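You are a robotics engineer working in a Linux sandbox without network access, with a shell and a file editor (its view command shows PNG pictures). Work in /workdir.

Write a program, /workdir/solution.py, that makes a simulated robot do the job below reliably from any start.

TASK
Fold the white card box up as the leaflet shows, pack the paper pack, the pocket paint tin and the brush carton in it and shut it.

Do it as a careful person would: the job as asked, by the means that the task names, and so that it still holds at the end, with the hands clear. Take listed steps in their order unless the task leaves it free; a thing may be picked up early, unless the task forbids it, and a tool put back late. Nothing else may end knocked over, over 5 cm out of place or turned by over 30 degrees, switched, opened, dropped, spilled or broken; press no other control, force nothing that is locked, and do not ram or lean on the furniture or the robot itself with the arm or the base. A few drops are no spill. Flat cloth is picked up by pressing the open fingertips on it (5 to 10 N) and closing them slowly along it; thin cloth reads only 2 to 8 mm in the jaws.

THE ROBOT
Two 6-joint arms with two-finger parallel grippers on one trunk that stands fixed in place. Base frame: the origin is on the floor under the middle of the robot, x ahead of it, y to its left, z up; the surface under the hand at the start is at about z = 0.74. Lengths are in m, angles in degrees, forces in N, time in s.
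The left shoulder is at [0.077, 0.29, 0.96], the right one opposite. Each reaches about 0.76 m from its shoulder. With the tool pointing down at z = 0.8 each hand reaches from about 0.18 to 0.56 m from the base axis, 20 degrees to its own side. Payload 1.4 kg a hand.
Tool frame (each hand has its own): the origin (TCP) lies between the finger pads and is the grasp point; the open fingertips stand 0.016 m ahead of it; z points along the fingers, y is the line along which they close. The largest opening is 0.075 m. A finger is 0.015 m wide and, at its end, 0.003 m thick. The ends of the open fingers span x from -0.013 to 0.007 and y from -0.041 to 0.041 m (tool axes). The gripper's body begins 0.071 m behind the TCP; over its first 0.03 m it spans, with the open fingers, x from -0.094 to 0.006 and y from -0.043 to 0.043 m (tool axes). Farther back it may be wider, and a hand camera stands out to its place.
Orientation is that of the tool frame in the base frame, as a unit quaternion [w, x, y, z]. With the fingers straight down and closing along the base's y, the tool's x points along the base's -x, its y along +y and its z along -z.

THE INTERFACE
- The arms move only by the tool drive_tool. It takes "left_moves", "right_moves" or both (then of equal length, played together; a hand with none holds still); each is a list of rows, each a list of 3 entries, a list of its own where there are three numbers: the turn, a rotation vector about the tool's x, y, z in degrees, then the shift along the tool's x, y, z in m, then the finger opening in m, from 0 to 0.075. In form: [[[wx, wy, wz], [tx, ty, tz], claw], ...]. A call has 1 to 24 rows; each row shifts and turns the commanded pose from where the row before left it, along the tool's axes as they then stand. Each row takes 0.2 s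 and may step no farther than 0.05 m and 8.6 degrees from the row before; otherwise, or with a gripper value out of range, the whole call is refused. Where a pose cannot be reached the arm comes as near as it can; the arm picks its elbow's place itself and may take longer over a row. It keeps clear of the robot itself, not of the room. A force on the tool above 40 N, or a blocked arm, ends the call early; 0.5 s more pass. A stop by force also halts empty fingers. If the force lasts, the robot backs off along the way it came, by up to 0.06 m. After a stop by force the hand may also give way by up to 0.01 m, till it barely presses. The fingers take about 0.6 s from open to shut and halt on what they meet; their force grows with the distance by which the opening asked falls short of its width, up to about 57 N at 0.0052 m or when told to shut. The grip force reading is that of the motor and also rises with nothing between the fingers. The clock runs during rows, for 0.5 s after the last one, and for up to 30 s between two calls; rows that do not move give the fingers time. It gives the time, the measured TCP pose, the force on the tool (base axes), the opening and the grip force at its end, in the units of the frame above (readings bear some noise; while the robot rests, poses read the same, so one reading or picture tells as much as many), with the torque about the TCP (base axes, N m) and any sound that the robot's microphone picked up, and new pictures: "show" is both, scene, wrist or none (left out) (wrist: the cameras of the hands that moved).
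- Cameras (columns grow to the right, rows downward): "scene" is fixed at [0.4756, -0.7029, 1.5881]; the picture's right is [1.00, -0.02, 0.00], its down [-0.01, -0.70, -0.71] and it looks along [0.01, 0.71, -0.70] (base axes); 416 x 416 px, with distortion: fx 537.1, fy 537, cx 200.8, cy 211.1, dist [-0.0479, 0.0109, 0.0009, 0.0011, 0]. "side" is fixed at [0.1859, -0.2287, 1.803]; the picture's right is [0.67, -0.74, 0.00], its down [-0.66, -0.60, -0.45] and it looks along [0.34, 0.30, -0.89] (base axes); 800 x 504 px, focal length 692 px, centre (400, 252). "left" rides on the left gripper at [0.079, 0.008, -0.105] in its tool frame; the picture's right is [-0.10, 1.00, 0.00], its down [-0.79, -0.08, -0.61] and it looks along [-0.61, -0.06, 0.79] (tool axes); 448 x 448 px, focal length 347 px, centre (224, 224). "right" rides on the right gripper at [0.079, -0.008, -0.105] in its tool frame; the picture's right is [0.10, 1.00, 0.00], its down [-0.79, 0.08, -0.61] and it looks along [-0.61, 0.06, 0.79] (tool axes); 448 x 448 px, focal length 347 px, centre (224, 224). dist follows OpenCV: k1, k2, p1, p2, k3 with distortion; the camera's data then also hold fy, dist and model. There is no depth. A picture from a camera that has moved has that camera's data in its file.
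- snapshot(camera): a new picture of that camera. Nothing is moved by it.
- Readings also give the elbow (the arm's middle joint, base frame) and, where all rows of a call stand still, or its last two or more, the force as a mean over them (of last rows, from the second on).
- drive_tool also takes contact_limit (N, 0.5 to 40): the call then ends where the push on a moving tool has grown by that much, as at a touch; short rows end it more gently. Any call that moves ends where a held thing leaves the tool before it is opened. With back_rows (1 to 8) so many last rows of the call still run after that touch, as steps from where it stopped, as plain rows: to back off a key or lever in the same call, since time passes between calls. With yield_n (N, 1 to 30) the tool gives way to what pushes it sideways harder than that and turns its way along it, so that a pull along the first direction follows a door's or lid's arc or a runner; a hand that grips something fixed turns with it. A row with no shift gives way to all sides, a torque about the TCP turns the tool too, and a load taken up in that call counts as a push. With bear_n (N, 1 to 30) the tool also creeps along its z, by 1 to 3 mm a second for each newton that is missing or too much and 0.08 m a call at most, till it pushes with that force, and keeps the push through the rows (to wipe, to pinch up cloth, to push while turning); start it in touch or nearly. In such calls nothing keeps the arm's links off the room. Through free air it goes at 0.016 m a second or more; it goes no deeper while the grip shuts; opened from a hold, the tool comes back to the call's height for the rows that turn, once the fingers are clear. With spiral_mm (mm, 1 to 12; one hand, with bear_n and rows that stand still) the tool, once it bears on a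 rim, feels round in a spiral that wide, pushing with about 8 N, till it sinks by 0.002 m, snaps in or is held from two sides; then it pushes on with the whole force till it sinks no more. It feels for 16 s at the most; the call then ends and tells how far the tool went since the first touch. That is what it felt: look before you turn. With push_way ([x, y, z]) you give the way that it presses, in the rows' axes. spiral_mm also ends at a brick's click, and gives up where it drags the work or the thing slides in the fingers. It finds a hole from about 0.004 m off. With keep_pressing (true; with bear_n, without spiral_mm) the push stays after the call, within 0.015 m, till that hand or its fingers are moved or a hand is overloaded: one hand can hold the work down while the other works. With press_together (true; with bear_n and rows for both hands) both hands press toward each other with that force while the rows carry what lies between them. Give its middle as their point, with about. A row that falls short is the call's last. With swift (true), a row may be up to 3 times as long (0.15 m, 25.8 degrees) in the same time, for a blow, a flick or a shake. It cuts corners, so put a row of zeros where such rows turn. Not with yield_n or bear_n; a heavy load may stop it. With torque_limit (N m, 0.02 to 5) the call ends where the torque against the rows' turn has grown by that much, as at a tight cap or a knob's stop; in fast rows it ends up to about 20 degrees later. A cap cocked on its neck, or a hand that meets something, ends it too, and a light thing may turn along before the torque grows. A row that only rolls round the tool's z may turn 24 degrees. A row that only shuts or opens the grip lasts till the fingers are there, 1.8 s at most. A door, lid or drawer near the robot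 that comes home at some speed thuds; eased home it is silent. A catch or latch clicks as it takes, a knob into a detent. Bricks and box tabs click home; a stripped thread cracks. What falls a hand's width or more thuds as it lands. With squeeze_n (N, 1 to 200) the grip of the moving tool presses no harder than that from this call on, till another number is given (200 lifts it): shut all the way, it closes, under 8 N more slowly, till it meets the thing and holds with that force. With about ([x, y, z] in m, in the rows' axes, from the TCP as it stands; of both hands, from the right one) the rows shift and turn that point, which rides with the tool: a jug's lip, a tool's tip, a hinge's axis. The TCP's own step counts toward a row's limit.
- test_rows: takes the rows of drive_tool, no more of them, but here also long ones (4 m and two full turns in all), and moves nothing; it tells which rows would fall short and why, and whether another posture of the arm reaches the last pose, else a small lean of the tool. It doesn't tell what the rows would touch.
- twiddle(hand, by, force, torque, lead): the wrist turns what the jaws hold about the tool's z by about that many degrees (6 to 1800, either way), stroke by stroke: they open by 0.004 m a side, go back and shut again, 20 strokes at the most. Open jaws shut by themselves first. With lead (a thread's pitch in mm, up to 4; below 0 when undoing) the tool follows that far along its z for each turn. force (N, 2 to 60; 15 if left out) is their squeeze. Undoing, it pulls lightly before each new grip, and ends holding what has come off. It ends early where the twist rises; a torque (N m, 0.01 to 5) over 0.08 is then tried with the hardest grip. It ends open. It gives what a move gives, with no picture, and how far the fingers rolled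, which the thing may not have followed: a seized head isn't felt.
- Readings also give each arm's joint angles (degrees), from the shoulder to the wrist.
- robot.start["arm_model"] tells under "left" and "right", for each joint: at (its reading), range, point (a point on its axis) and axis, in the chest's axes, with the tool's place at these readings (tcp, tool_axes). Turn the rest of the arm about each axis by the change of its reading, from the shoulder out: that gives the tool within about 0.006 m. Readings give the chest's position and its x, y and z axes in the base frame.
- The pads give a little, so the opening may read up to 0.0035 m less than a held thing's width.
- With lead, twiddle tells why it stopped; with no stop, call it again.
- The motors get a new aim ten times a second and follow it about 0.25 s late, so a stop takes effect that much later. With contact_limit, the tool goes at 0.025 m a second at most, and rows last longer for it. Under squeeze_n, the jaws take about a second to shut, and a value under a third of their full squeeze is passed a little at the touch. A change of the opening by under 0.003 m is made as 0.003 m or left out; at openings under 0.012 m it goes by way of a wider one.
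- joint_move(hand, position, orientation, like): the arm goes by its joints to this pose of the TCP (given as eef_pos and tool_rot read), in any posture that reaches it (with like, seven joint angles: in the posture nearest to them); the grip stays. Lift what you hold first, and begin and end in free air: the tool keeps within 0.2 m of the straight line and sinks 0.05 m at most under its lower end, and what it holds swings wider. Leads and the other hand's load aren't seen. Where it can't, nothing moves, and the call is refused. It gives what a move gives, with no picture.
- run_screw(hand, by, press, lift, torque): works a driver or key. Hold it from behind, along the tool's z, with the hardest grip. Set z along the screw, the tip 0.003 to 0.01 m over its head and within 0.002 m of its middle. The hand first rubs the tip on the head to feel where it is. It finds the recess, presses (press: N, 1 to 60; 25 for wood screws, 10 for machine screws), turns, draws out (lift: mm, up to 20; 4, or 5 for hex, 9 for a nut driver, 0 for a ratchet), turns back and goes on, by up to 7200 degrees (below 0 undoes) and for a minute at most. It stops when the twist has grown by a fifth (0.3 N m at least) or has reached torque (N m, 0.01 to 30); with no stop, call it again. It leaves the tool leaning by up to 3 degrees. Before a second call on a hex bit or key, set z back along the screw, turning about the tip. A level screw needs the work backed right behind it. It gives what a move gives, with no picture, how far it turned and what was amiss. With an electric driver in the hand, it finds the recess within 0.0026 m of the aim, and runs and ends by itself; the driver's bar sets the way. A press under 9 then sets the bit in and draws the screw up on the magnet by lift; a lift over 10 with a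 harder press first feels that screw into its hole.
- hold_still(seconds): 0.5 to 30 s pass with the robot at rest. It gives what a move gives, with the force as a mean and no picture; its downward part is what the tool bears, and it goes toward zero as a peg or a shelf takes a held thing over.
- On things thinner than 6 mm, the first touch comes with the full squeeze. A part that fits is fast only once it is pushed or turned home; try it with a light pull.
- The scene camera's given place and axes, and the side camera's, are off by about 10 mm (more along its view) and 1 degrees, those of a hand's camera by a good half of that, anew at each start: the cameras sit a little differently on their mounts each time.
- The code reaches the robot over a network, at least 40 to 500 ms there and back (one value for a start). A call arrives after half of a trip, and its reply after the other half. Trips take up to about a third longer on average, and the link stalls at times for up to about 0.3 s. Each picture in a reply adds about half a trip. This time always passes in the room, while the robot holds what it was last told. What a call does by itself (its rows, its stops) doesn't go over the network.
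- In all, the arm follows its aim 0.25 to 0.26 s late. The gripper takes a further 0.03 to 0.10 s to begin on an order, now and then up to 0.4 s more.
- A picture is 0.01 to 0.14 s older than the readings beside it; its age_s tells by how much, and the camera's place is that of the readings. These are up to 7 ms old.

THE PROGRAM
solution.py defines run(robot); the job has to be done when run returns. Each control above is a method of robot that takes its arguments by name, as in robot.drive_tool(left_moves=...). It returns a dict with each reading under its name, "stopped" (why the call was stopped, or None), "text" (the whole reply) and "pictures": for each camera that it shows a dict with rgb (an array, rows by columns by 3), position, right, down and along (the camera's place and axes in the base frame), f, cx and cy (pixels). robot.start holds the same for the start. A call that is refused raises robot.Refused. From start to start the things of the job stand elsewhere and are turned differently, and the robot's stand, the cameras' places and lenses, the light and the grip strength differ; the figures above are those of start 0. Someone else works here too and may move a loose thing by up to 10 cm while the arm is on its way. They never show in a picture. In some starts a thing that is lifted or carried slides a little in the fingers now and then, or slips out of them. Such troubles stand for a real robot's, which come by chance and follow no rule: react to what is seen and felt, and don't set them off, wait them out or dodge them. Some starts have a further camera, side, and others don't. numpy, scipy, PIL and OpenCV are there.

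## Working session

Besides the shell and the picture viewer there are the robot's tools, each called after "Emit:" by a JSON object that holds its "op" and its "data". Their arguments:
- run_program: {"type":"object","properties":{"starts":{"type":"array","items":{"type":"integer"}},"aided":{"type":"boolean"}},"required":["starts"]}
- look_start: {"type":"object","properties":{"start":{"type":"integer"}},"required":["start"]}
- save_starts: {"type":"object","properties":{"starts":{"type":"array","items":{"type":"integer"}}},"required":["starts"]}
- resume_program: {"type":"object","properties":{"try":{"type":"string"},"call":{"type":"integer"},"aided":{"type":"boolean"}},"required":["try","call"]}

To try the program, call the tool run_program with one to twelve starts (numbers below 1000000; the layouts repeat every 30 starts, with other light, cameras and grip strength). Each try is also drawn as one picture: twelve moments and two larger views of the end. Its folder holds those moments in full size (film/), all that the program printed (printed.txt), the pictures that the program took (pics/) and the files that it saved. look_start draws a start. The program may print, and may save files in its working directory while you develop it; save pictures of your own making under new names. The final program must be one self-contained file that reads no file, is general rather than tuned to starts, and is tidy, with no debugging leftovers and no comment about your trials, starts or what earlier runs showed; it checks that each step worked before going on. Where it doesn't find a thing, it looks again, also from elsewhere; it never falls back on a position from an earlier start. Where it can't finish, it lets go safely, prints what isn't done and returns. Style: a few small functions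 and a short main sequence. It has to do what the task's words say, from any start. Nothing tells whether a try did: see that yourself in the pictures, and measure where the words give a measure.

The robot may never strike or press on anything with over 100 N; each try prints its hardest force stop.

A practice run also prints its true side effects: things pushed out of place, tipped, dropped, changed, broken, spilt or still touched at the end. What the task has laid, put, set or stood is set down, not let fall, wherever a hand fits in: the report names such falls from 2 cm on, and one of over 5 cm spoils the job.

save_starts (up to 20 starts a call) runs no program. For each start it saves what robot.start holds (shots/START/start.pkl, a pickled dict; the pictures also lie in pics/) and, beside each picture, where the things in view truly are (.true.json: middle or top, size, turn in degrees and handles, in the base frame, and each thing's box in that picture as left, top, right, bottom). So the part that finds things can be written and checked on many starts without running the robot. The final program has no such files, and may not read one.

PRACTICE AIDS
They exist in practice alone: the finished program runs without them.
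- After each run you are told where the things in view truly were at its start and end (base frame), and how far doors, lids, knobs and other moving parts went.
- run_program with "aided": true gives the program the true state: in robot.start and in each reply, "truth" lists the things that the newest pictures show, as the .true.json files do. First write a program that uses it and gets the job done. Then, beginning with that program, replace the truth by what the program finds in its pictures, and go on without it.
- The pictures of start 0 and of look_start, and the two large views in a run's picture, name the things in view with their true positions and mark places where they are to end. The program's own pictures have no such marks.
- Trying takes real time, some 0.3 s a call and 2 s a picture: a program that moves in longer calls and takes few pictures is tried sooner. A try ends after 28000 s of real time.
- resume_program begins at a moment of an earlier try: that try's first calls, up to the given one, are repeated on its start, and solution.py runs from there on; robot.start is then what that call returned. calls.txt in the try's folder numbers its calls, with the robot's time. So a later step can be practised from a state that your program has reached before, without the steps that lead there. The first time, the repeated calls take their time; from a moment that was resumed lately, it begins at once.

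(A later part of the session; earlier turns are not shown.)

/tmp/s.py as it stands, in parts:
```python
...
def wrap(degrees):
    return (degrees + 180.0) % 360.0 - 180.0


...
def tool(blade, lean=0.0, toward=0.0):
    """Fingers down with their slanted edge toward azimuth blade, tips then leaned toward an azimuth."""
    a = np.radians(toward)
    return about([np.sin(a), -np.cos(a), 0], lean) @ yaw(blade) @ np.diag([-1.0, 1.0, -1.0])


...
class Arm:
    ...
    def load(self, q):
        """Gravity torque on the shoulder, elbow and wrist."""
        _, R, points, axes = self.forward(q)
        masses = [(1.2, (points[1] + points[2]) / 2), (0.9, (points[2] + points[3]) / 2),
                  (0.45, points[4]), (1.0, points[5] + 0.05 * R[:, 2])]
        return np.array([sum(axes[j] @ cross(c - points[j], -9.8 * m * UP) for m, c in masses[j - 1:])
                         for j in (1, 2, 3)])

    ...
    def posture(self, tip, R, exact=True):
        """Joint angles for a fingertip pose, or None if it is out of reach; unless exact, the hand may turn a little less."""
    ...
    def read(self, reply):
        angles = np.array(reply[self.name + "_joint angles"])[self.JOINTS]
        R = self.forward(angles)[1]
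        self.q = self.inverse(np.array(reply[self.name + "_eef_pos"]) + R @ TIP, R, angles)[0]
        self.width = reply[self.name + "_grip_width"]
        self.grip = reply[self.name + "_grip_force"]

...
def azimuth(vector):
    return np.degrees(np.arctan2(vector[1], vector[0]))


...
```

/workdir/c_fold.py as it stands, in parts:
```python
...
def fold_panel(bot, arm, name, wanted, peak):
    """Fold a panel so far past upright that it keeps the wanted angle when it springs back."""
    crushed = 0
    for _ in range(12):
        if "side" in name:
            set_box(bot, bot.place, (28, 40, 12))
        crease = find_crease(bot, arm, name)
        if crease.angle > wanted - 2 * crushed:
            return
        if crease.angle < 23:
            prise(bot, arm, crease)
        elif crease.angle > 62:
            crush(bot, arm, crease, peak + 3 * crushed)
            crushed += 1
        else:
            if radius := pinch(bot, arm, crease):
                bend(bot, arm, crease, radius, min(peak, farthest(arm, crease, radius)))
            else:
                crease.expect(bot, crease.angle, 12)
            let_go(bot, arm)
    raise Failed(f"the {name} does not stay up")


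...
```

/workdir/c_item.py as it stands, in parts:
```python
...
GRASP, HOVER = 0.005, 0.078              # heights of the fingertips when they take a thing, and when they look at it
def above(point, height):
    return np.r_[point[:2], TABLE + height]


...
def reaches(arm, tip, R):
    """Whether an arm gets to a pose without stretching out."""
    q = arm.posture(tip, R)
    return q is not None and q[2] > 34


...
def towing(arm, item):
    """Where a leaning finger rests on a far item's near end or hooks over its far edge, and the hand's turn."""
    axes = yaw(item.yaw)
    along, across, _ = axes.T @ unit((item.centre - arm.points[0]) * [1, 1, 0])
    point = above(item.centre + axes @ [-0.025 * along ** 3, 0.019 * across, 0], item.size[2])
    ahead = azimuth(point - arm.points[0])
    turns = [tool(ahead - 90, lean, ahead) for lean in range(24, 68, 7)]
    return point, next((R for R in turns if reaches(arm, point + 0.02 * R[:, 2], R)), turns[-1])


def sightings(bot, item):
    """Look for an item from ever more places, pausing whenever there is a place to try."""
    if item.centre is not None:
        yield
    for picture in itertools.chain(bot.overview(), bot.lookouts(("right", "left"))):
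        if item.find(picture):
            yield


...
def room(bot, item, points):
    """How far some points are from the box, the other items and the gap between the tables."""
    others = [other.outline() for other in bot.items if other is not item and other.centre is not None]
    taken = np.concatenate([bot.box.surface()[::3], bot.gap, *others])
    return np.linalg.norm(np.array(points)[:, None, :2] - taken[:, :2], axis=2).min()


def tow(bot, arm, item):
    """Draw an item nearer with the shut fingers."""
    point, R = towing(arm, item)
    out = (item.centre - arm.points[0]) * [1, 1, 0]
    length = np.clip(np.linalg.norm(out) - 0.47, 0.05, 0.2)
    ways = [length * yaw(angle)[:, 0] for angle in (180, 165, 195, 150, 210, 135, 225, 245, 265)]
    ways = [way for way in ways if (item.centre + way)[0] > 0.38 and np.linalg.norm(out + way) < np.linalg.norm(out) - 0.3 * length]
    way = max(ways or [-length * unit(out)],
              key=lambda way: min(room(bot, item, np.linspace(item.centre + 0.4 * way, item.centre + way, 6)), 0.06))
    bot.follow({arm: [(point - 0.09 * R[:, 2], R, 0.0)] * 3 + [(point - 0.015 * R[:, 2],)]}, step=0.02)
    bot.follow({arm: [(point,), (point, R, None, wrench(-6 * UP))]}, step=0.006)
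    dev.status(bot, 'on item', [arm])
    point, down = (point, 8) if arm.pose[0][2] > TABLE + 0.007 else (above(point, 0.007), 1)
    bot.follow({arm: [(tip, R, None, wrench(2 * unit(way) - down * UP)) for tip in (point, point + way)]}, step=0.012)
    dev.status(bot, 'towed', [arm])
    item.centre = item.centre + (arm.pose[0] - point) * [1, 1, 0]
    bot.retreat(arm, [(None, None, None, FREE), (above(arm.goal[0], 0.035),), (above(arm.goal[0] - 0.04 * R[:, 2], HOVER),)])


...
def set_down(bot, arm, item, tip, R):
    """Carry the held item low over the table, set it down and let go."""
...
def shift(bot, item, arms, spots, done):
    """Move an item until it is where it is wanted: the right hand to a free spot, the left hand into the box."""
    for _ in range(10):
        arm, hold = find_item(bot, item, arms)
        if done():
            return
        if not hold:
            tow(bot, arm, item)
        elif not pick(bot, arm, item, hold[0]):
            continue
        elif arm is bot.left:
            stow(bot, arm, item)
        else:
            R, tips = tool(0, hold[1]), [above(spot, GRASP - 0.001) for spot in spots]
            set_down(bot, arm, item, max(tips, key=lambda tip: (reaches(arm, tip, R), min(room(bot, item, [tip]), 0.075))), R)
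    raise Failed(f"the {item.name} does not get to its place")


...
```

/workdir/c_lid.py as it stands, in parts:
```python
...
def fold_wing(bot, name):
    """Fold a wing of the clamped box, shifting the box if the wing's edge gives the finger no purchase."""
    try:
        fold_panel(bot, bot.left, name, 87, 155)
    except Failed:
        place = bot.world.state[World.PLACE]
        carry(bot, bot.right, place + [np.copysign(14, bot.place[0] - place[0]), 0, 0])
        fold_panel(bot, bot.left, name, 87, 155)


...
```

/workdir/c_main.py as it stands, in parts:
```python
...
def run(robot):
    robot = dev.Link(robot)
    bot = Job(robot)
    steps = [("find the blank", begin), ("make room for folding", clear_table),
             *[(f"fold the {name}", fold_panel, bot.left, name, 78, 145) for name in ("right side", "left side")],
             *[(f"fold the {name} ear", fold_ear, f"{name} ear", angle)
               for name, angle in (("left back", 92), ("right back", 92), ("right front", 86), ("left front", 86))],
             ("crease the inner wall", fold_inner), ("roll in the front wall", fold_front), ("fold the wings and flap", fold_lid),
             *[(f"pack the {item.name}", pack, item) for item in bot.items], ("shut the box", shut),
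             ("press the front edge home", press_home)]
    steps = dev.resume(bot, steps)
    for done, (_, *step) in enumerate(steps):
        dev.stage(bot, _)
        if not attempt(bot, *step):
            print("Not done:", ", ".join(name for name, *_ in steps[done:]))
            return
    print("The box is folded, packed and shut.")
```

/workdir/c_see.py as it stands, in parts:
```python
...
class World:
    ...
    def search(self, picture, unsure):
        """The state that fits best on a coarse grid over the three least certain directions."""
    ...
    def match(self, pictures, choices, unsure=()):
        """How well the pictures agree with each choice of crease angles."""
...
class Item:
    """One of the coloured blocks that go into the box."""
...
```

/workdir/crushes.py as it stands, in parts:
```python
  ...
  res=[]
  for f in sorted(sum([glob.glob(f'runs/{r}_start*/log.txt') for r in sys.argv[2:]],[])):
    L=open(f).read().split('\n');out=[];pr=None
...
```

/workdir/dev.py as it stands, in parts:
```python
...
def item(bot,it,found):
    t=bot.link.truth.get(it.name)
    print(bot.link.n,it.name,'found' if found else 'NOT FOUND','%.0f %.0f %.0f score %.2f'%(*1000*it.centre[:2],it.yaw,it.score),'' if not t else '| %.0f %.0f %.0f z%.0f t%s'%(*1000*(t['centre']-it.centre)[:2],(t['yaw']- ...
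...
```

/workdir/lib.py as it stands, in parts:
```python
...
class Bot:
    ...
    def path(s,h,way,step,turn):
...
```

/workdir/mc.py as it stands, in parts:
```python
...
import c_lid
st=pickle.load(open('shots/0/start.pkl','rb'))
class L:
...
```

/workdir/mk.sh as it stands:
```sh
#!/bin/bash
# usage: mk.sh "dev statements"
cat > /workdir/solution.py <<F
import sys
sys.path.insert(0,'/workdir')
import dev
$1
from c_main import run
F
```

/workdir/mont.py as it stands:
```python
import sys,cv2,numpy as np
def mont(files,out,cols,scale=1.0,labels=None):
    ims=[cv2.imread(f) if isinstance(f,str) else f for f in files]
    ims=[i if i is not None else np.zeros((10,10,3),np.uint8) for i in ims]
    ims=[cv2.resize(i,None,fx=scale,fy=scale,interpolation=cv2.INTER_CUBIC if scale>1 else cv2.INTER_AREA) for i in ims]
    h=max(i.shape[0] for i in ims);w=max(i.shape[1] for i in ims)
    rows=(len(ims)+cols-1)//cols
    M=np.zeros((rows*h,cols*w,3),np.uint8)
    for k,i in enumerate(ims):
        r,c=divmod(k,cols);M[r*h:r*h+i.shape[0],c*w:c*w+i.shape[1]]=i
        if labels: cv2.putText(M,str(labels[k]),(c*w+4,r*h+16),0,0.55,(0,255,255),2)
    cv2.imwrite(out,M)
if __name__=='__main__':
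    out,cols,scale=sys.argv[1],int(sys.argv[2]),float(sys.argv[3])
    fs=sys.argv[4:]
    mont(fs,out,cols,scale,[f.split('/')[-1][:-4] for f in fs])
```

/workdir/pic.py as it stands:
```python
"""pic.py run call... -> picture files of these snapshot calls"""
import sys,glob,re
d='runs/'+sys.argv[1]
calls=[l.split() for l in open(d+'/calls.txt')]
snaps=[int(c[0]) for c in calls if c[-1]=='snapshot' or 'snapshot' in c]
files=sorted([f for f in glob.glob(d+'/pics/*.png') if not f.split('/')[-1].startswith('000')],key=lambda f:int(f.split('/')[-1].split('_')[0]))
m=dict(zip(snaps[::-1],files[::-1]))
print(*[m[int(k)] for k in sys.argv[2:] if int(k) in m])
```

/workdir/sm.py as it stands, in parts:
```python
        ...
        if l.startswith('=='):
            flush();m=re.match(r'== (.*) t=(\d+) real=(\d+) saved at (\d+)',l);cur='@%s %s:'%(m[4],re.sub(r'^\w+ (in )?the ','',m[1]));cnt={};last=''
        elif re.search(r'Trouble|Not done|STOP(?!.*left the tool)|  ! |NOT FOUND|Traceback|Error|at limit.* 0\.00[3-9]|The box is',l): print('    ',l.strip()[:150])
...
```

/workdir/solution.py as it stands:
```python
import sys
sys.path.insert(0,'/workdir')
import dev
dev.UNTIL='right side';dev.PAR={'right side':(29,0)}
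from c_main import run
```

```bash
cd /workdir && python3 - <<'E'
s=open('c_fold.py').read()
s=s.replace("if crease.angle > wanted - 2 * crushed:","if crease.angle > wanted - max(crushed - 2, 0):")
open('c_fold.py','w').write(s)
s=open('c_lid.py').read()
s=s.replace("name, 87, 155)","name, 86, 158)")
open('c_lid.py','w').write(s)
s=open('c_main.py').read()
s=s.replace("name, 78, 145)","name, 76, 145)")
open('c_main.py','w').write(s)
E
sed -n '/== pack the brush/,/== shut/p' runs/138_start297/log.txt | cut -c1-120; sed -n '/== pack the paper/,/== pack the paint/p' runs/138_start288/log.txt | cut -c1-120;  sed -n '/== pack the paper/,/== pack the paint/p' runs/138_start302/log.txt | cut -c1-120; sed -n '/^class Item/,$p' c_see.py; python3 mont.py /tmp/a.png 3 1 $(python3 pic.py 138_start297 559 566 633)
```

```text
== pack the brush carton t=1237 real=1433 saved at 556
560 brush carton found 770 -168 30 score 1.52 
562 on item r(365,-353,17)F(3,2,-9)g0  
563 towed r(154,-370,0)F(-3,0,-5)g0  
566 brush carton NOT FOUND 560 -175 30 score 0.25 
577 brush carton found 764 -170 30 score 1.51 
579 on item r(359,-355,17)F(3,2,-9)g0  
580 towed r(149,-372,-0)F(-5,-1,-4)g0  
583 brush carton NOT FOUND 555 -176 30 score 0.25 
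594 brush carton found 764 -170 30 score 1.52 
596 on item r(359,-355,16)F(4,2,-9)g0  
597 towed r(148,-372,0)F(-4,-0,-4)g0  
600 brush carton NOT FOUND 554 -176 30 score 0.25 
611 brush carton found 764 -168 30 score 1.51 
613 on item r(359,-353,17)F(4,2,-9)g0  
614 towed r(148,-370,-0)F(-4,-1,-4)g0  
617 brush carton NOT FOUND 554 -174 30 score 0.23 
627 brush carton found 760 -170 27 score 1.57 
629 on item r(352,-354,17)F(4,2,-9)g0  
630 towed r(142,-370,0)F(-4,-1,-4)g0  
633 brush carton NOT FOUND 550 -176 27 score 0.25 
643 brush carton found 758 -170 27 score 1.59 
645 on item r(350,-354,17)F(3,1,-9)g0  
646 towed r(148,-367,15)F(-2,0,-7)g0  
649 brush carton found 571 -176 27 score 1.63 
651 brush carton found 575 -178 24 score 1.68 
   floor 2.1
654 picked gf11 r(184,-354,12)F(-0,-0,3)g23  
656 set down r(-6,-169,10)F(2,1,-9)g23  
661 brush carton found 399 19 0 score 1.51 
   floor 0.6
664 picked gf9 l(-3,-165,5)F(1,0,3)g24  
667 see at 412 187 -3  
668 slid 8 l(51,6,77)F(1,0,-1)g24  
670 set down l(50,4,8)F(1,0,-3)g24  
674 brush carton found 462 188 87 score 1.56 
== shut the box t=1542 real=1646 saved at 674
== pack the paper pack t=889 real=1063 saved at 473
476 paper pack found 274 -110 147 score 1.60 
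   floor 2.8
479 picked gf12 r(-121,-302,9)F(0,-0,3)g55  
481 set down r(-8,-198,8)F(-1,0,-6)g55  
   at limit right [34. 75. 20. 87. 81. 14.] 0.0134
Trouble: the right hand does not reach there
   at limit right [34. 66. 34. 87. 81. 33.] 0.0004
493 see at 404 187 -2  
495 paper pack found 391 -14 0 score 1.88 
   floor 1.5
498 picked gf11 l(-13,-200,5)F(0,-0,-0)g55  
501 see at 402 188 -2  
502 slid -3 l(-21,31,75)F(0,0,-0)g55  
504 set down l(-26,36,10)F(0,1,-7)g55  
508 paper pack found 384 224 177 score 1.88 
== pack the paint tin t=958 real=1123 saved at 508
== pack the paper pack t=957 real=1183 saved at 538
541 paper pack found 486 -337 0 score 1.85 
   floor -1.3
544 picked gf11 r(82,-526,5)F(1,-0,5)g55  
  STOP 545 stopped in row 11 (right hand): the held thing left the tool; the commanded pose is now the measured one
545 set down r(42,-369,34)F(-5,22,34)g41  
550 paper pack found 465 -265 0 score 1.46 
552 paper pack found 469 -265 177 score 1.79 
   floor 15.3
554 picked gf0 r(65,-428,14)F(0,2,-7)g75  
557 paper pack found 465 -251 177 score 1.86 
559 paper pack found 465 -249 177 score 1.87 
  STOP 560 stopped in row 8 (right hand): the force on the tool passed its limit at 40 N (the readings are from after th
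   floor 15.5
561 picked gf0 r(56,-406,16)F(-0,2,1)g75  
565 paper pack found 465 -227 174 score 1.86 
567 paper pack found 465 -227 174 score 1.84 
   floor 16.1
569 picked gf0 r(63,-393,16)F(0,2,-8)g75  
572 paper pack found 467 -227 174 score 1.87 
   floor -0.8
575 picked gf12 r(64,-418,5)F(1,-1,5)g55  
577 set down r(-5,-172,8)F(-0,0,-8)g55  
583 paper pack found 406 12 0 score 1.89 
585 paper pack found 404 12 0 score 1.83 
   floor 1.1
588 picked gf10 l(-1,-179,10)F(0,0,2)g55  
591 see at 405 190 0  
592 slid 1 l(-25,34,74)F(1,0,1)g55  
594 set down l(-26,35,10)F(0,0,-7)g55  
598 paper pack found 383 223 0 score 1.82 
== pack the paint tin t=1056 real=1273 saved at 598
class Item:
    """One of the coloured blocks that go into the box."""

    def __init__(self, name, size, hues, slot):
        self.name, self.size, self.hues, self.slot = name, np.array(size) / 1000, hues, slot
        self.centre, self.yaw = None, 0.0

    def outline(self):
        """The corners of its footprint, and the points between them."""
        return self.centre + np.array(list(itertools.product((-0.5, 0, 0.5), (-0.5, 0.5), (0,)))) * self.size @ yaw(self.yaw).T

    def evidence(self, view, seen):
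        """Where a view has the item's colour, where it has another one rather than glare, and how its edges run."""
        hue, saturation, value = cv2.split(cv2.cvtColor(np.exp(view), cv2.COLOR_RGB2HSV))
        first, last, pale = self.hues
        last = last + 21 * ((value > 252) & (saturation > pale + 0.12))     # overexposure shifts a strong colour's hue
        value /= np.percentile(value[seen], 60)
        own = (hue > first) & (hue < last) & (saturation > pale) & (value > 2 * pale)
        other = ~own & ((saturation > pale + 0.05) | (value < 1.0))
        x, y = [cv2.Sobel(cv2.GaussianBlur(view, (0, 0), 0.9), -1, *order) / 8 for order in ((0, 1), (1, 0))]
        size = np.maximum((x * x + y * y).sum(2), 0.01)
        layers = np.dstack([own, other, (x * x - y * y).sum(2) / size, (2 * x * y).sum(2) / size])
        return (layers * cv2.erode(seen.astype(np.uint8), None)[..., None]).astype(np.float32)

    @staticmethod
    def patterns(size, angle, cell):
        """Weights for the evidence: over a block's top, and for all that speaks for it lying there."""
        steps = np.arange(-34, 35) * cell
        beyond = np.abs(np.dstack(np.meshgrid(steps, steps, indexing="ij")) @ yaw(angle)[:2, :2]) - size[:2] / 2
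        inside, ring, edge = [weights / weights.sum() for weights in (
            beyond.max(2) < 0, np.abs(beyond.max(2) - 0.008) < 0.004, np.maximum(1 - np.abs(beyond.max(2)) / cell, 0))]
        edge = (edge * (1 - 2 * beyond.argmax(2)))[..., None] * sideways(2 * angle)
        return np.float32(inside), np.float32(np.dstack([-0.7 * ring, -inside, edge]))

    def slide(self, picture, tip, along):
        """How far the held item's middle is from the fingertips along the jaws; 0 if its ends are not seen."""
        grid, view, seen = picture.from_above(tip - 0.1, tip + 0.1, tip[2] + self.size[2] - 0.006, 0.002)
        x, y = (grid - tip) @ along, (grid - tip) @ cross(UP, along)
        own = x[(cv2.medianBlur(self.evidence(view, seen)[..., 0], 3) > 0) & (np.abs(y) < self.size[1] / 2)]
        self.ends = (own.min(), own.max()) if len(own) else (0, 0)  # dev
        return (own.min() + own.max()) / 2 if len(own) and abs(np.ptp(own) - self.size[0]) < 0.015 else 0.0

    def best_match(self, picture, low, high, size):
        """Score, yaw and centre of the likeliest block of this colour and a size between two corners."""
        cell, best = 0.002, (0,)
        grid, view, seen = picture.from_above(low, high, TABLE + size[2], cell)
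        evidence = self.evidence(view, seen) if seen.any() else None
        for angle in range(0, 180, 3) if seen.any() else ():
            inside, pattern = self.patterns(size, angle, cell)
            score = np.sqrt(np.abs(cv2.matchTemplate(evidence[..., 0], inside, cv2.TM_CCORR)))
            score += cv2.matchTemplate(evidence, pattern, cv2.TM_CCORR)
            i, j = np.unravel_index(score.argmax(), score.shape)
            best = max(best, (score[i, j], angle, *grid[i + 34, j + 34] - size[2] / 2 * UP))
        return best

    def find(self, picture, low=(0.14, -0.45), high=(0.88, 0.55)):
        """Look for the item, lying flat or else on its edge; gives how clearly it is seen, or 0."""
        for size, least in ((self.size, 0.75), (self.size[[0, 2, 1]], 0.95)):
            score, *pose = self.best_match(picture, low, high, size)
            self.score = score  # dev
            if score > least:
                self.yaw, self.centre = pose[0], np.array(pose[1:])
                return score
        return 0.0
```

View /tmp/a.png

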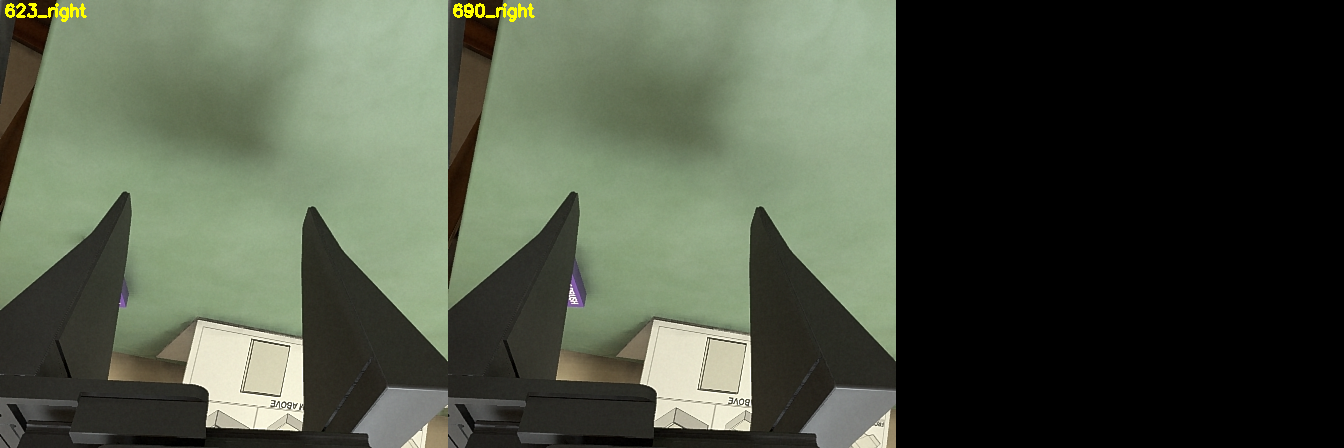

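```bash
cd /workdir && cat > tows.py <<'E'
import glob,re,sys,pickle
from c_main import *
st=pickle.load(open('shots/0/start.pkl','rb'))
rows=[]
for f in sorted(sum([glob.glob(f'runs/{r}_start*/log.txt') for r in sys.argv[1:]],[])):
    L=open(f).read().split('\n')
    for i,l in enumerate(L):
        if m:=re.search(r'saved at (\d+)',l): sv=m[1]
        if 'towed' in l:
            k=i
            while ' found' not in L[k]: k-=1
            m=re.match(r'\d+ (\w+ \w+) found (\d+) (-?\d+) (\d+)',L[k])
            A,extra,I,truth,x,P=pickle.load(open(f.replace('log.txt',f'state_{sv}.pkl'),'rb'))
            arm=Arm.__new__(Arm);arm.__dict__.update(A[1])
            it=Item.__new__(Item);it.__dict__.update([d for d in I if d['name']==m[1]][0]);it.centre=np.array([int(m[2])/1000,int(m[3])/1000,.748]);it.yaw=int(m[4])
            p,R=towing(arm,it);out=(it.centre-arm.points[0])[:2]
            nxt=next(x for x in L[i:] if m[1] in x)
            rows.append((round(1000*np.linalg.norm(out)),f[14:17],m[1][:5],'rel%.0f'%(wrap(2*(it.yaw-azimuth(out)))/2),'lean%.0f'%np.degrees(np.arccos(-R[2,2])),re.search(r',(-?\d+)\)F',L[i-1] if 'on item' in L[i-1] else l)[1],re.search(r',(-?\d+)\)F',l)[1],'MISS' if 'NOT' in nxt else '%d'%(int(nxt.split()[4])-int(m[2]))))
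for r in sorted(rows): print(*r,end=' | ')
E
python3 tows.py 130 131 136 138 '11?' '12?'
```

```text
Traceback (most recent call last):
  File "/workdir/tows.py", line 13, in <module>
    A,extra,I,truth,x,P=pickle.load(open(f.replace('log.txt',f'state_{sv}.pkl'),'rb'))
                                    ~~~~^^^^^^^^^^^^^^^^^^^^^^^^^^^^^^^^^^^^^^^^^^^^^
FileNotFoundError: [Errno 2] No such file or directory: 'runs/115_start53/state_578.pkl'
```

```bash
cd /workdir && python3 tows.py 130 131 136 138
```

```text
524 293 brush rel82 lean24 9 9 -42 | 550 255 paper rel81 lean24 13 14 -70 | 550 285 paper rel84 lean24 14 14 -71 | 551 265 brush rel-78 lean24 15 14 -65 | 554 295 brush rel-77 lean24 14 13 -68 | 573 278 brush rel-88 lean24 10 -1 -98 | 578 277 brush rel67 lean24 10 11 -93 | 594 289 paper rel67 lean24 12 11 -103 | 600 279 brush rel61 lean24 9 11 -114 | 600 290 brush rel89 lean24 10 10 -108 | 612 286 paper rel78 lean31 15 14 -130 | 625 269 brush rel78 lean31 -6 -2 MISS | 626 299 brush rel77 lean31 11 12 -133 | 630 292 brush rel-4 lean24 9 -5 -113 | 639 300 brush rel-12 lean24 14 13 -159 | 641 267 paint rel68 lean38 16 16 -165 | 641 270 brush rel-12 lean24 15 14 -160 | 643 297 paint rel71 lean38 18 16 -170 | 644 283 brush rel59 lean38 14 13 -153 | 649 269 brush rel84 lean38 9 -3 MISS | 651 269 brush rel81 lean38 10 -3 MISS | 653 269 brush rel81 lean45 9 -3 -160 | 668 287 paper rel-41 lean38 13 13 -162 | 672 284 paper rel48 lean45 9 11 -189 | 675 302 brush rel-14 lean38 12 13 -180 | 677 264 brush rel21 lean38 11 13 -190 | 679 272 brush rel-11 lean38 12 13 -180 | 710 267 brush rel16 lean45 15 14 -183 | 710 297 brush rel16 lean45 17 15 -187 | 712 297 brush rel16 lean52 17 0 MISS | 716 267 brush rel16 lean52 15 -0 MISS | 716 267 brush rel16 lean52 15 -1 MISS | 716 297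 brush rel19 lean52 17 -0 MISS | 716 297 brush rel20 lean52 16 0 MISS | 716 297 brush rel20 lean52 17 -0 MISS | 722 297 brush rel19 lean52 17 0 MISS | 
```

```bash
cd /workdir && grep -n "Item(" c_job.py; python3 - <<'E'
s=open('c_item.py').read()
a=s.index("    point = above(item.centre + axes @ [-0.025");b=s.index("def sightings")
s=s[:a]+'''    easy = [(lean, 0.025, 0.02) for lean in (24, 31, 38, 45)]
    for lean, nearer, spare in easy + [(lean, 0.031, 0.0) for lean in range(45, 67, 3)]:      # a flatter finger has less grip
        point = above(item.centre + axes @ [-nearer * along ** 3, 0.019 * across, 0], item.size[2])
        ahead = azimuth(point - arm.points[0])
        R = tool(ahead - 90, lean, ahead)
        if reaches(arm, point + spare * R[:, 2], R):
            break
    return point, R


'''+s[b:]
s=s.replace('''            R, tips = tool(0, hold[1]), [above(spot, GRASP - 0.001) for spot in spots]
            set_down(bot, arm, item, max(tips, key=lambda tip: (reaches(arm, tip, R), min(room(bot, item, [tip]), 0.075))), R)
''','''            set_down(bot, arm, item, *free_spot(bot, item, spots, tool(0, hold[1])))
''')
s=s.replace('''def tow(bot, arm, item):''','''def free_spot(bot, item, spots, R):
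    """The first of some spots where an item has room and the right hand can set it down and leave."""
    def merit(tip):
        return sum(reaches(bot.right, tip - back * R[:, 2], R) for back in (0, HOVER)), min(room(bot, item, [tip]), 0.075)

    return max((above(spot, GRASP - 0.001) for spot in spots), key=merit), R


def tow(bot, arm, item):''')
open('c_item.py','w').write(s)
E
python3 tows.py 131 138 | tr '|' '\n' | tail -9; cat > /tmp/t.py <<'E'
import sys;sys.path.insert(0,'/workdir')
import pickle
from c_main import *
A,extra,I,truth,x,P=pickle.load(open('runs/138_start288/state_473.pkl','rb'))
arm=Arm.__new__(Arm);arm.__dict__.update(A[1])
for lean in(-12,0,15,30):
    R=tool(0,lean)
    print(lean,[[ (lambda q:None if q is None else round(q[2]))(arm.posture(above(s,0.004)-b*R[:,2],R)) for b in(0,HOVER)] for s in [(0.4, 0.02), (0.39, -0.01), (0.44, 0.03), (0.36, -0.02),(0.5,-0.1),(0.45,-0.1),(0.5,-0.3)]])
E
python3 /tmp/t.py
```

```text
22:        self.items = [Item("paper pack", (88, 55, 16), (8, 42, 0.33), (-22, 35, 0)),
23:                      Item("paint tin", (95, 45, 18), (150, 205, 0.2), (-22, -27, 0)),
24:                      Item("brush carton", (110, 24, 17), (245, 325, 0.15), (52, 4, -90))]
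 710 297 brush rel16 lean45 17 15 -187 
 712 297 brush rel16 lean45 17 0 MISS 
 716 267 brush rel16 lean45 15 -0 MISS 
 716 267 brush rel16 lean45 15 -1 MISS 
 716 297 brush rel19 lean45 17 -0 MISS 
 716 297 brush rel20 lean45 16 0 MISS 
 716 297 brush rel20 lean45 17 -0 MISS 
 722 297 brush rel19 lean45 17 0 MISS 
 -12 [[None, None], [43, None], [None, None], [62, 48], [None, None], [32, None], [None, None]]
0 [[53, 44], [68, 61], [None, None], [81, 75], [34, None], [65, 58], [62, 55]]
15 [[78, 78], [89, 88], [62, 62], [98, 97], [73, 74], [90, 91], [90, 92]]
30 [[95, 99], [105, 108], [83, 88], [113, 115], [96, 103], [109, 114], [112, 119]]
```

```bash
cd /workdir && python3 - <<'E'
s=open('c_item.py').read()
s=s.replace('''    for lean, nearer, spare in easy + [(lean, 0.031, 0.0) for lean in range(45, 67, 3)]:      # a flatter finger has less grip
''','''    stretched = [(lean, item.size[0] / 2 - 0.018, 0.0) for lean in range(45, 67, 3)]      # a flatter finger has less grip
    for lean, nearer, spare in easy + stretched:
''')
open('c_item.py','w').write(s)
E
./mk.sh ""
```

```text
(no output)
```

Emit:
{"op": "run_program", "data": {"starts": [293,294,297,303,304,305,306,307,308,309,310,311]}}

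```text
start 293: the program ran to its end; ended at 1149 s after 606 calls; force stops 0; side effects: none; picture: runs/140_start293/film.png
truly, at the start (base frame, m): white card box middle [0.468, 0.125, 0.741], turned -13.0 degrees; paper pack middle [0.417, -0.144, 0.748], turned -81.0 degrees; white card box inside top [0.469, 0.127, 0.743], turned -13.0 degrees; pocket paint tin middle [0.304, -0.169, 0.749], turned -117.0 degrees; brush carton middle [0.553, -0.114, 0.748], turned -78.0 degrees; white card box left front ear middle [0.336, 0.051, 0.741], turned to -0.0 degrees (shut 90.0, open 0.0); white card box left side middle [0.359, 0.151, 0.741], turned to 0.0 degrees (shut 90.0, open 0.0); white card box left back ear middle [0.382, 0.249, 0.741], turned to 0.0 degrees (shut 90.0, open 0.0); white card box front wall middle [0.445, 0.026, 0.741], turned to -0.0 degrees (shut 90.0, open 0.0); white card box wall top middle [0.439, -0.001, 0.741], turned to -0.0 degrees (shut 90.0, open 0.0); white card box inner wall middle [0.432, -0.029, 0.741], turned to -0.0 degrees (shut 90.0, open 0.0); white card box back wall middle [0.491, 0.225, 0.741], turned to -0.0 degrees (shut 90.0, open 0.0); white card box left lid wing middle [0.415, 0.345, 0.741], turned to 0.0 degrees (shut 90.0, open 0.0); white card box right front ear middle [0.554, 0.0, 0.741], turned to -0.0 degrees (shut 90.0, open 0.0); white card box right side middle [0.577, 0.1, 0.741], turned to 0.0 degrees (shut 90.0, open 0.0); white card box lid middle [0.513, 0.319, 0.741], turned to 0.0 degrees (shut 90.0, open 0.0)
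truly, at the end (base frame, m): white card box middle [0.399, 0.152, 0.741], turned 1.0 degrees; paper pack middle [0.376, 0.188, 0.751], turned -179.0 degrees; pocket paint tin middle [0.377, 0.127, 0.752], turned -179.0 degrees; brush carton middle [0.448, 0.157, 0.751], turned 90.0 degrees; white card box left back ear middle [0.34, 0.225, 0.767], turned to 89.4 degrees (shut 90.0, open 0.0); white page block middle [0.484, 0.616, 0.801], turned 0.0 degrees; white card box back wall middle [0.398, 0.229, 0.767], turned to 87.5 degrees (shut 90.0, open 0.0); white card box left lid wing middle [0.316, 0.155, 0.771], turned to 87.9 degrees (shut 90.0, open 0.0); white card box left side middle [0.312, 0.151, 0.767], turned to 89.7 degrees (shut 90.0, open 0.0); slotted block middle [0.484, 0.66, 0.753], turned -90.0 degrees; white card box right back ear middle [0.457, 0.226, 0.767], turned to 89.4 degrees (shut 90.0, open 0.0); white card box lid middle [0.399, 0.159, 0.79], turned to 93.8 degrees (shut 90.0, open 0.0)
truly, parts that move: white card box left front ear turns from 90 (shut) to 0 (open) degrees: -0 at the start, -7.6 to 154.1 on the way, 89.6 at the end; white card box left side turns from 90 (shut) to 0 (open) degrees: 0 at the start, 0 to 138.2 on the way, 89.7 at the end; white card box left back ear turns from 90 (shut) to 0 (open) degrees: 0 at the start, -7.6 to 159.7 on the way, 89.4 at the end; white card box front wall turns from 90 (shut) to 0 (open) degrees: -0 at the start, -0.5 to 91.5 on the way, 89.5 at the end; white card box wall top turns from 90 (shut) to 0 (open) degrees: -0 at the start, -0.1 to 93.7 on the way, 93.4 at the end; white card box inner wall turns from 90 (shut) to 0 (open) degrees: -0 at the start, -0 to 125.2 on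 the way, 86.8 at the end; white card box back wall turns from 90 (shut) to 0 (open) degrees: -0 at the start, -1.2 to 90.5 on the way, 87.5 at the end; white card box left lid wing turns from 90 (shut) to 0 (open) degrees: 0 at the start, 0 to 153 on the way, 87.9 at the end

start 294: the program ran to its end; ended at 1453 s after 638 calls; force stops 0; side effects: none; picture: runs/140_start294/film.png
truly, at the start (base frame, m): white card box middle [0.546, 0.135, 0.741], turned 18.0 degrees; paper pack middle [0.466, -0.123, 0.748], turned 62.0 degrees; white card box inside top [0.545, 0.137, 0.743], turned 18.0 degrees; pocket paint tin middle [0.41, -0.243, 0.749], turned 6.0 degrees; brush carton middle [0.727, -0.155, 0.748], turned -144.0 degrees; white card box left back ear middle [0.408, 0.197, 0.741], turned to 0.0 degrees (shut 90.0, open 0.0); white card box left side middle [0.439, 0.101, 0.741], turned to 0.0 degrees (shut 90.0, open 0.0); white card box left lid wing middle [0.388, 0.296, 0.741], turned to 0.0 degrees (shut 90.0, open 0.0); white card box back wall middle [0.514, 0.232, 0.741], turned to -0.0 degrees (shut 90.0, open 0.0); white card box lid middle [0.485, 0.324, 0.741], turned to 0.0 degrees (shut 90.0, open 0.0); white card box left front ear middle [0.471, 0.004, 0.741], turned to -0.0 degrees (shut 90.0, open 0.0); white card box lid flap middle [0.456, 0.412, 0.741], turned to 0.0 degrees (shut 90.0, open 0.0); white card box front wall middle [0.577, 0.039, 0.741], turned to -0.0 degrees (shut 90.0, open 0.0); white card box right back ear middle [0.621, 0.266, 0.741], turned to 0.0 degrees (shut 90.0, open 0.0); white card box wall top middle [0.586, 0.012, 0.741], turned to -0.0 degrees (shut 90.0, open 0.0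); white card box right lid wing middle [0.58, 0.358, 0.741], turned to 0.0 degrees (shut 90.0, open 0.0)
truly, at the end (base frame, m): white card box middle [0.419, 0.146, 0.741], turned -2.0 degrees; paper pack middle [0.396, 0.183, 0.751], turned -2.0 degrees; pocket paint tin middle [0.395, 0.121, 0.752], turned -2.0 degrees; brush carton middle [0.467, 0.143, 0.751], turned 88.0 degrees; white card box left back ear middle [0.362, 0.221, 0.767], turned to 89.9 degrees (shut 90.0, open 0.0); brass thumb nut middle [0.419, 0.65, 0.746], turned -90.0 degrees; white card box back wall middle [0.421, 0.224, 0.767], turned to 87.7 degrees (shut 90.0, open 0.0); brass thumb nut middle [0.419, 0.71, 0.746], turned -90.0 degrees; white card box left lid wing middle [0.338, 0.154, 0.769], turned to 91.8 degrees (shut 90.0, open 0.0); white card box left side middle [0.332, 0.149, 0.767], turned to 89.7 degrees (shut 90.0, open 0.0); white card box lid middle [0.419, 0.153, 0.788], turned to 94.9 degrees (shut 90.0, open 0.0); white card box right back ear middle [0.48, 0.218, 0.767], turned to 90.0 degrees (shut 90.0, open 0.0); white page block middle [0.584, 0.616, 0.801], turned 0.0 degrees
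truly, parts that move: white card box left back ear turns from 90 (shut) to 0 (open) degrees: 0 at the start, -0.3 to 160.5 on the way, 89.9 at the end; white card box left side turns from 90 (shut) to 0 (open) degrees: 0 at the start, 0 to 134.3 on the way, 89.7 at the end; white card box left lid wing turns from 90 (shut) to 0 (open) degrees: 0 at the start, 0 to 157.8 on the way, 91.8 at the end; white card box back wall turns from 90 (shut) to 0 (open) degrees: -0 at the start, -1.3 to 90.6 on the way, 87.7 at the end; white card box lid turns from 90 (shut) to 0 (open) degrees: 0 at the start, -1 to 95 on the way, 94.9 at the end; white card box left front ear turns from 90 (shut) to 0 (open) degrees: -0 at the start, -1 to 153.8 on the way, 89.6 at the end; white card box lid flap turns from 90 (shut) to 0 (open) degrees: 0 at the start, 0 to 108 on the way, 83.4 at the end; white card box front wall turns from 90 (shut) to 0 (open) degrees: -0 at the start, -0.8 to 90.8 on the way, 89.5 at the end

start 297: the program ran to its end; ended at 1443 s after 626 calls; force stops 0; side effects: none; picture: runs/140_start297/film.png
truly, at the start (base frame, m): white card box middle [0.498, 0.18, 0.741], turned -33.0 degrees; paper pack middle [0.5, -0.081, 0.748], turned -116.0 degrees; white card box inside top [0.499, 0.182, 0.743], turned -33.0 degrees; pocket paint tin middle [0.673, -0.099, 0.749], turned -93.0 degrees; brush carton middle [0.771, -0.177, 0.748], turned 28.0 degrees; white card box left front ear middle [0.349, 0.154, 0.741], turned to -0.0 degrees (shut 90.0, open 0.0); white card box left side middle [0.404, 0.24, 0.741], turned to -0.0 degrees (shut 90.0, open 0.0); white card box front wall middle [0.443, 0.094, 0.741], turned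 to -0.0 degrees (shut 90.0, open 0.0); white card box left back ear middle [0.458, 0.326, 0.741], turned to 0.0 degrees (shut 90.0, open 0.0); white card box wall top middle [0.428, 0.071, 0.741], turned to -0.0 degrees (shut 90.0, open 0.0); white card box inner wall middle [0.413, 0.047, 0.741], turned to 0.0 degrees (shut 90.0, open 0.0); white card box back wall middle [0.553, 0.266, 0.741], turned to -0.0 degrees (shut 90.0, open 0.0); white card box left lid wing middle [0.521, 0.404, 0.741], turned to 0.0 degrees (shut 90.0, open 0.0); white card box right front ear middle [0.537, 0.034, 0.741], turned to -0.0 degrees (shut 90.0, open 0.0); white card box right side middle [0.592, 0.12, 0.741], turned to 0.0 degrees (shut 90.0, open 0.0); white card box lid middle [0.605, 0.347, 0.741], turned to 0.0 degrees (shut 90.0, open 0.0)
truly, at the end (base frame, m): white card box middle [0.41, 0.15, 0.741], turned 0.0 degrees; paper pack middle [0.389, 0.184, 0.751], turned 180.0 degrees; white card box inside top [0.41, 0.151, 0.743], turned 0.0 degrees; pocket paint tin middle [0.385, 0.122, 0.752], turned -180.0 degrees; brush carton middle [0.459, 0.148, 0.751], turned -91.0 degrees; white card box left back ear middle [0.351, 0.223, 0.767], turned to 89.4 degrees (shut 90.0, open 0.0); brass thumb nut middle [0.419, 0.65, 0.746], turned -90.0 degrees; white card box back wall middle [0.41, 0.227, 0.767], turned to 87.5 degrees (shut 90.0, open 0.0); white card box left lid wing middle [0.327, 0.154, 0.771], turned to 87.9 degrees (shut 90.0, open 0.0); brass thumb nut middle [0.419, 0.71, 0.746], turned -90.0 degrees; white card box left side middle [0.323, 0.15, 0.767], turned to 89.7 degrees (shut 90.0, open 0.0); white card box right back ear middle [0.468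, 0.223, 0.767], turned to 89.4 degrees (shut 90.0, open 0.0); white card box lid middle [0.41, 0.157, 0.79], turned to 93.7 degrees (shut 90.0, open 0.0); white page block middle [0.584, 0.616, 0.801], turned 0.0 degrees
truly, parts that move: white card box left front ear turns from 90 (shut) to 0 (open) degrees: -0 at the start, -5.7 to 153.9 on the way, 89.6 at the end; white card box left side turns from 90 (shut) to 0 (open) degrees: -0 at the start, -0 to 137.3 on the way, 89.7 at the end; white card box front wall turns from 90 (shut) to 0 (open) degrees: -0 at the start, -1.6 to 90.7 on the way, 89.4 at the end; white card box left back ear turns from 90 (shut) to 0 (open) degrees: 0 at the start, -5.6 to 160.1 on the way, 89.4 at the end; white card box wall top turns from 90 (shut) to 0 (open) degrees: -0 at the start, -0.1 to 93.8 on the way, 92.5 at the end; white card box inner wall turns from 90 (shut) to 0 (open) degrees: 0 at the start, 0 to 122.3 on the way, 86.7 at the end; white card box back wall turns from 90 (shut) to 0 (open) degrees: -0 at the start, -1.6 to 90.5 on the way, 87.5 at the end; white card box left lid wing turns from 90 (shut) to 0 (open) degrees: 0 at the start, 0 to 151.4 on the way, 87.9 at the end

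start 303: the program ran to its end; ended at 1289 s after 654 calls; force stops 0; side effects: none; picture: runs/140_start303/film.png
truly, at the start (base frame, m): white card box middle [0.448, 0.217, 0.741], turned 25.0 degrees; paper pack middle [0.453, -0.08, 0.748], turned 85.0 degrees; white card box inside top [0.448, 0.218, 0.743], turned 25.0 degrees; pocket paint tin middle [0.339, -0.091, 0.749], turned -176.0 degrees; brush carton middle [0.568, -0.048, 0.748], turned 18.0 degrees; white card box left back ear middle [0.305, 0.263, 0.741], turned to 0.0 degrees (shut 90.0, open 0.0); white card box left side middle [0.347, 0.171, 0.741], turned to 0.0 degrees (shut 90.0, open 0.0); white card box back wall middle [0.406, 0.31, 0.741], turned to -0.0 degrees (shut 90.0, open 0.0); white card box left lid wing middle [0.273, 0.358, 0.741], turned to 0.0 degrees (shut 90.0, open 0.0); white card box lid middle [0.366, 0.397, 0.741], turned to 0.0 degrees (shut 90.0, open 0.0); white card box left front ear middle [0.389, 0.077, 0.741], turned to -0.0 degrees (shut 90.0, open 0.0); white card box front wall middle [0.491, 0.124, 0.741], turned to -0.0 degrees (shut 90.0, open 0.0); white card box right back ear middle [0.508, 0.355, 0.741], turned to 0.0 degrees (shut 90.0, open 0.0); white card box right side middle [0.55, 0.263, 0.741], turned to 0.0 degrees (shut 90.0, open 0.0); white card box wall top middle [0.502, 0.099, 0.741], turned to -0.0 degrees (shut 90.0, open 0.0); white card box right lid wing middle [0.457, 0.442, 0.741], turned to 0.0 degrees (shut 90.0, open 0.0)
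truly, at the end (base frame, m): white card box middle [0.414, 0.154, 0.741], turned -2.0 degrees; paper pack middle [0.39, 0.187, 0.751], turned -2.0 degrees; white card box inside top [0.414, 0.155, 0.743], turned -2.0 degrees; pocket paint tin middle [0.391, 0.127, 0.752], turned 179.0 degrees; brush carton middle [0.461, 0.156, 0.751], turned -92.0 degrees; white card box left back ear middle [0.358, 0.229, 0.767], turned to 89.4 degrees (shut 90.0, open 0.0); white card box back wall middle [0.417, 0.231, 0.767], turned to 87.6 degrees (shut 90.0, open 0.0); white card box left lid wing middle [0.333, 0.161, 0.77], turned to 92.5 degrees (shut 90.0, open 0.0); white card box left side middle [0.328, 0.157, 0.767], turned to 89.7 degrees (shut 90.0, open 0.0); white page block middle [0.484, 0.716, 0.801], turned 0.0 degrees; white card box lid middle [0.414, 0.161, 0.789], turned to 94.3 degrees (shut 90.0, open 0.0); white card box right back ear middle [0.475, 0.225, 0.767], turned to 89.7 degrees (shut 90.0, open 0.0); blue divider middle [0.49, 0.761, 0.801], turned 0.0 degrees
truly, parts that move: white card box left back ear turns from 90 (shut) to 0 (open) degrees: 0 at the start, -2.9 to 160 on the way, 89.4 at the end; white card box left side turns from 90 (shut) to 0 (open) degrees: 0 at the start, 0 to 135.9 on the way, 89.7 at the end; white card box back wall turns from 90 (shut) to 0 (open) degrees: -0 at the start, -3.8 to 90.5 on the way, 87.6 at the end; white card box left lid wing turns from 90 (shut) to 0 (open) degrees: 0 at the start, 0 to 159.9 on the way, 92.5 at the end; white card box lid turns from 90 (shut) to 0 (open) degrees: 0 at the start, -1.1 to 95 on the way, 94.3 at the end; white card box left front ear turns from 90 (shut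) to 0 (open) degrees: -0 at the start, -3 to 154.1 on the way, 89.6 at the end; white card box front wall turns from 90 (shut) to 0 (open) degrees: -0 at the start, -0.4 to 91.3 on the way, 89.5 at the end; white card box right back ear turns from 90 (shut) to 0 (open) degrees: 0 at the start, -14.7 to 165.3 on the way, 89.7 at the end

start 304: the program ran to its end; ended at 1501 s after 653 calls; force stops 0; side effects: none; picture: runs/140_start304/film.png
truly, at the start (base frame, m): white card box middle [0.435, 0.203, 0.741], turned 10.0 degrees; paper pack middle [0.315, -0.061, 0.748], turned -128.0 degrees; white card box inside top [0.435, 0.205, 0.743], turned 10.0 degrees; pocket paint tin middle [0.248, -0.205, 0.749], turned -55.0 degrees; brush carton middle [0.45, -0.212, 0.748], turned -170.0 degrees; white card box left side middle [0.325, 0.184, 0.741], turned to 0.0 degrees (shut 90.0, open 0.0); white card box left front ear middle [0.342, 0.083, 0.741], turned to -0.0 degrees (shut 90.0, open 0.0); white card box front wall middle [0.452, 0.103, 0.741], turned to -0.0 degrees (shut 90.0, open 0.0); white card box left back ear middle [0.309, 0.284, 0.741], turned to 0.0 degrees (shut 90.0, open 0.0); white card box wall top middle [0.457, 0.075, 0.741], turned to -0.0 degrees (shut 90.0, open 0.0); white card box back wall middle [0.418, 0.303, 0.741], turned to -0.0 degrees (shut 90.0, open 0.0); white card box inner wall middle [0.462, 0.047, 0.741], turned to 0.0 degrees (shut 90.0, open 0.0); white card box right side middle [0.545, 0.222, 0.741], turned to 0.0 degrees (shut 90.0, open 0.0); white card box right front ear middle [0.562, 0.121, 0.741], turned to -0.0 degrees (shut 90.0, open 0.0); white card box left lid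 wing middle [0.302, 0.385, 0.741], turned to 0.0 degrees (shut 90.0, open 0.0); white card box right back ear middle [0.528, 0.321, 0.741], turned to 0.0 degrees (shut 90.0, open 0.0)
truly, at the end (base frame, m): white card box middle [0.423, 0.173, 0.741], turned -1.0 degrees; paper pack middle [0.401, 0.206, 0.751], turned 179.0 degrees; pocket paint tin middle [0.4, 0.142, 0.752], turned 0.0 degrees; brush carton middle [0.471, 0.169, 0.751], turned 89.0 degrees; brass thumb nut middle [0.269, 0.65, 0.746], turned -90.0 degrees; white page block middle [0.434, 0.616, 0.801], turned 0.0 degrees; brass thumb nut middle [0.269, 0.71, 0.746], turned -90.0 degrees; white card box left back ear middle [0.366, 0.247, 0.767], turned to 89.5 degrees (shut 90.0, open 0.0); blue divider middle [0.44, 0.661, 0.801], turned 0.0 degrees; brown page block middle [0.434, 0.704, 0.801], turned 0.0 degrees; slotted block middle [0.434, 0.66, 0.753], turned -90.0 degrees; white card box back wall middle [0.424, 0.25, 0.767], turned to 87.6 degrees (shut 90.0, open 0.0); white card box left side middle [0.336, 0.175, 0.767], turned to 89.7 degrees (shut 90.0, open 0.0); white card box lid middle [0.423, 0.18, 0.788], turned to 95.0 degrees (shut 90.0, open 0.0); white card box right back ear middle [0.483, 0.245, 0.767], turned to 89.5 degrees (shut 90.0, open 0.0)
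truly, parts that move: white card box left side turns from 90 (shut) to 0 (open) degrees: 0 at the start, 0 to 137.7 on the way, 89.7 at the end; white card box left front ear turns from 90 (shut) to 0 (open) degrees: -0 at the start, -6.6 to 154.4 on the way, 89.6 at the end; white card box front wall turns from 90 (shut) to 0 (open) degrees: -0 at the start, -0.6 to 91.2 on the way, 89.5 at the end; white card box left back ear turns from 90 (shut) to 0 (open) degrees: 0 at the start, -6.5 to 160 on the way, 89.5 at the end; white card box wall top turns from 90 (shut) to 0 (open) degrees: -0 at the start, -0 to 85.2 on the way, 78.8 at the end; white card box back wall turns from 90 (shut) to 0 (open) degrees: -0 at the start, -3.3 to 90.5 on the way, 87.6 at the end; white card box inner wall turns from 90 (shut) to 0 (open) degrees: 0 at the start, 0 to 123.4 on the way, 100.2 at the end; white card box right side turns from 90 (shut) to 0 (open) degrees: 0 at the start, 0 to 142 on the way, 89.7 at the end

start 305: the program ran to its end; ended at 1428 s after 645 calls; force stops 0; side effects: none; picture: runs/140_start305/film.png
truly, at the start (base frame, m): white card box middle [0.391, 0.192, 0.741], turned 7.0 degrees; paper pack middle [0.422, -0.097, 0.748], turned 174.0 degrees; white card box inside top [0.391, 0.193, 0.743], turned 7.0 degrees; pocket paint tin middle [0.295, -0.016, 0.749], turned -99.0 degrees; brush carton middle [0.48, -0.009, 0.748], turned 22.0 degrees; white card box left side middle [0.28, 0.179, 0.741], turned to 0.0 degrees (shut 90.0, open 0.0); white card box left back ear middle [0.269, 0.279, 0.741], turned to 0.0 degrees (shut 90.0, open 0.0); white card box back wall middle [0.379, 0.293, 0.741], turned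 to -0.0 degrees (shut 90.0, open 0.0); white card box left front ear middle [0.293, 0.077, 0.741], turned to -0.0 degrees (shut 90.0, open 0.0); white card box front wall middle [0.403, 0.091, 0.741], turned to -0.0 degrees (shut 90.0, open 0.0); white card box left lid wing middle [0.267, 0.38, 0.741], turned to 0.0 degrees (shut 90.0, open 0.0); white card box lid middle [0.368, 0.389, 0.741], turned to 0.0 degrees (shut 90.0, open 0.0); white card box right side middle [0.502, 0.205, 0.741], turned to 0.0 degrees (shut 90.0, open 0.0); white card box wall top middle [0.407, 0.062, 0.741], turned to -0.0 degrees (shut 90.0, open 0.0); white card box right back ear middle [0.49, 0.305, 0.741], turned to 0.0 degrees (shut 90.0, open 0.0); white card box inner wall middle [0.41, 0.035, 0.741], turned to -0.0 degrees (shut 90.0, open 0.0)
truly, at the end (base frame, m): white card box middle [0.408, 0.154, 0.741], turned 2.0 degrees; paper pack middle [0.386, 0.188, 0.751], turned -178.0 degrees; white card box inside top [0.408, 0.156, 0.743], turned 2.0 degrees; pocket paint tin middle [0.388, 0.125, 0.752], turned -178.0 degrees; brush carton middle [0.459, 0.151, 0.751], turned -89.0 degrees; white card box left back ear middle [0.347, 0.226, 0.767], turned to 89.4 degrees (shut 90.0, open 0.0); white card box back wall middle [0.405, 0.232, 0.767], turned to 87.5 degrees (shut 90.0, open 0.0); white card box left lid wing middle [0.325, 0.156, 0.771], turned to 87.9 degrees (shut 90.0, open 0.0); white card box left side middle [0.321, 0.152, 0.767], turned to 89.7 degrees (shut 90.0, open 0.0); white page block middle [0.484, 0.716, 0.801], turned 0.0 degrees; white card box right back ear middle [0.464, 0.23, 0.767], turned to 89.4 degrees (shut 90.0, open 0.0);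 white card box lid middle [0.407, 0.161, 0.79], turned to 93.6 degrees (shut 90.0, open 0.0); blue divider middle [0.49, 0.761, 0.801], turned 0.0 degrees
truly, parts that move: white card box left side turns from 90 (shut) to 0 (open) degrees: 0 at the start, 0 to 135.9 on the way, 89.7 at the end; white card box left back ear turns from 90 (shut) to 0 (open) degrees: 0 at the start, -2.9 to 160 on the way, 89.4 at the end; white card box back wall turns from 90 (shut) to 0 (open) degrees: -0 at the start, -2.3 to 90.5 on the way, 87.5 at the end; white card box left front ear turns from 90 (shut) to 0 (open) degrees: -0 at the start, -2.9 to 154 on the way, 89.6 at the end; white card box front wall turns from 90 (shut) to 0 (open) degrees: -0 at the start, -1 to 90.7 on the way, 89.4 at the end; white card box left lid wing turns from 90 (shut) to 0 (open) degrees: 0 at the start, 0 to 153.6 on the way, 87.9 at the end; white card box lid turns from 90 (shut) to 0 (open) degrees: 0 at the start, -1.1 to 95 on the way, 93.6 at the end; white card box right side turns from 90 (shut) to 0 (open) degrees: 0 at the start, 0 to 139.7 on the way, 89.7 at the end

start 306: the program ran to its end; ended at 1214 s after 632 calls; force stops 0; side effects: none; picture: runs/140_start306/film.png
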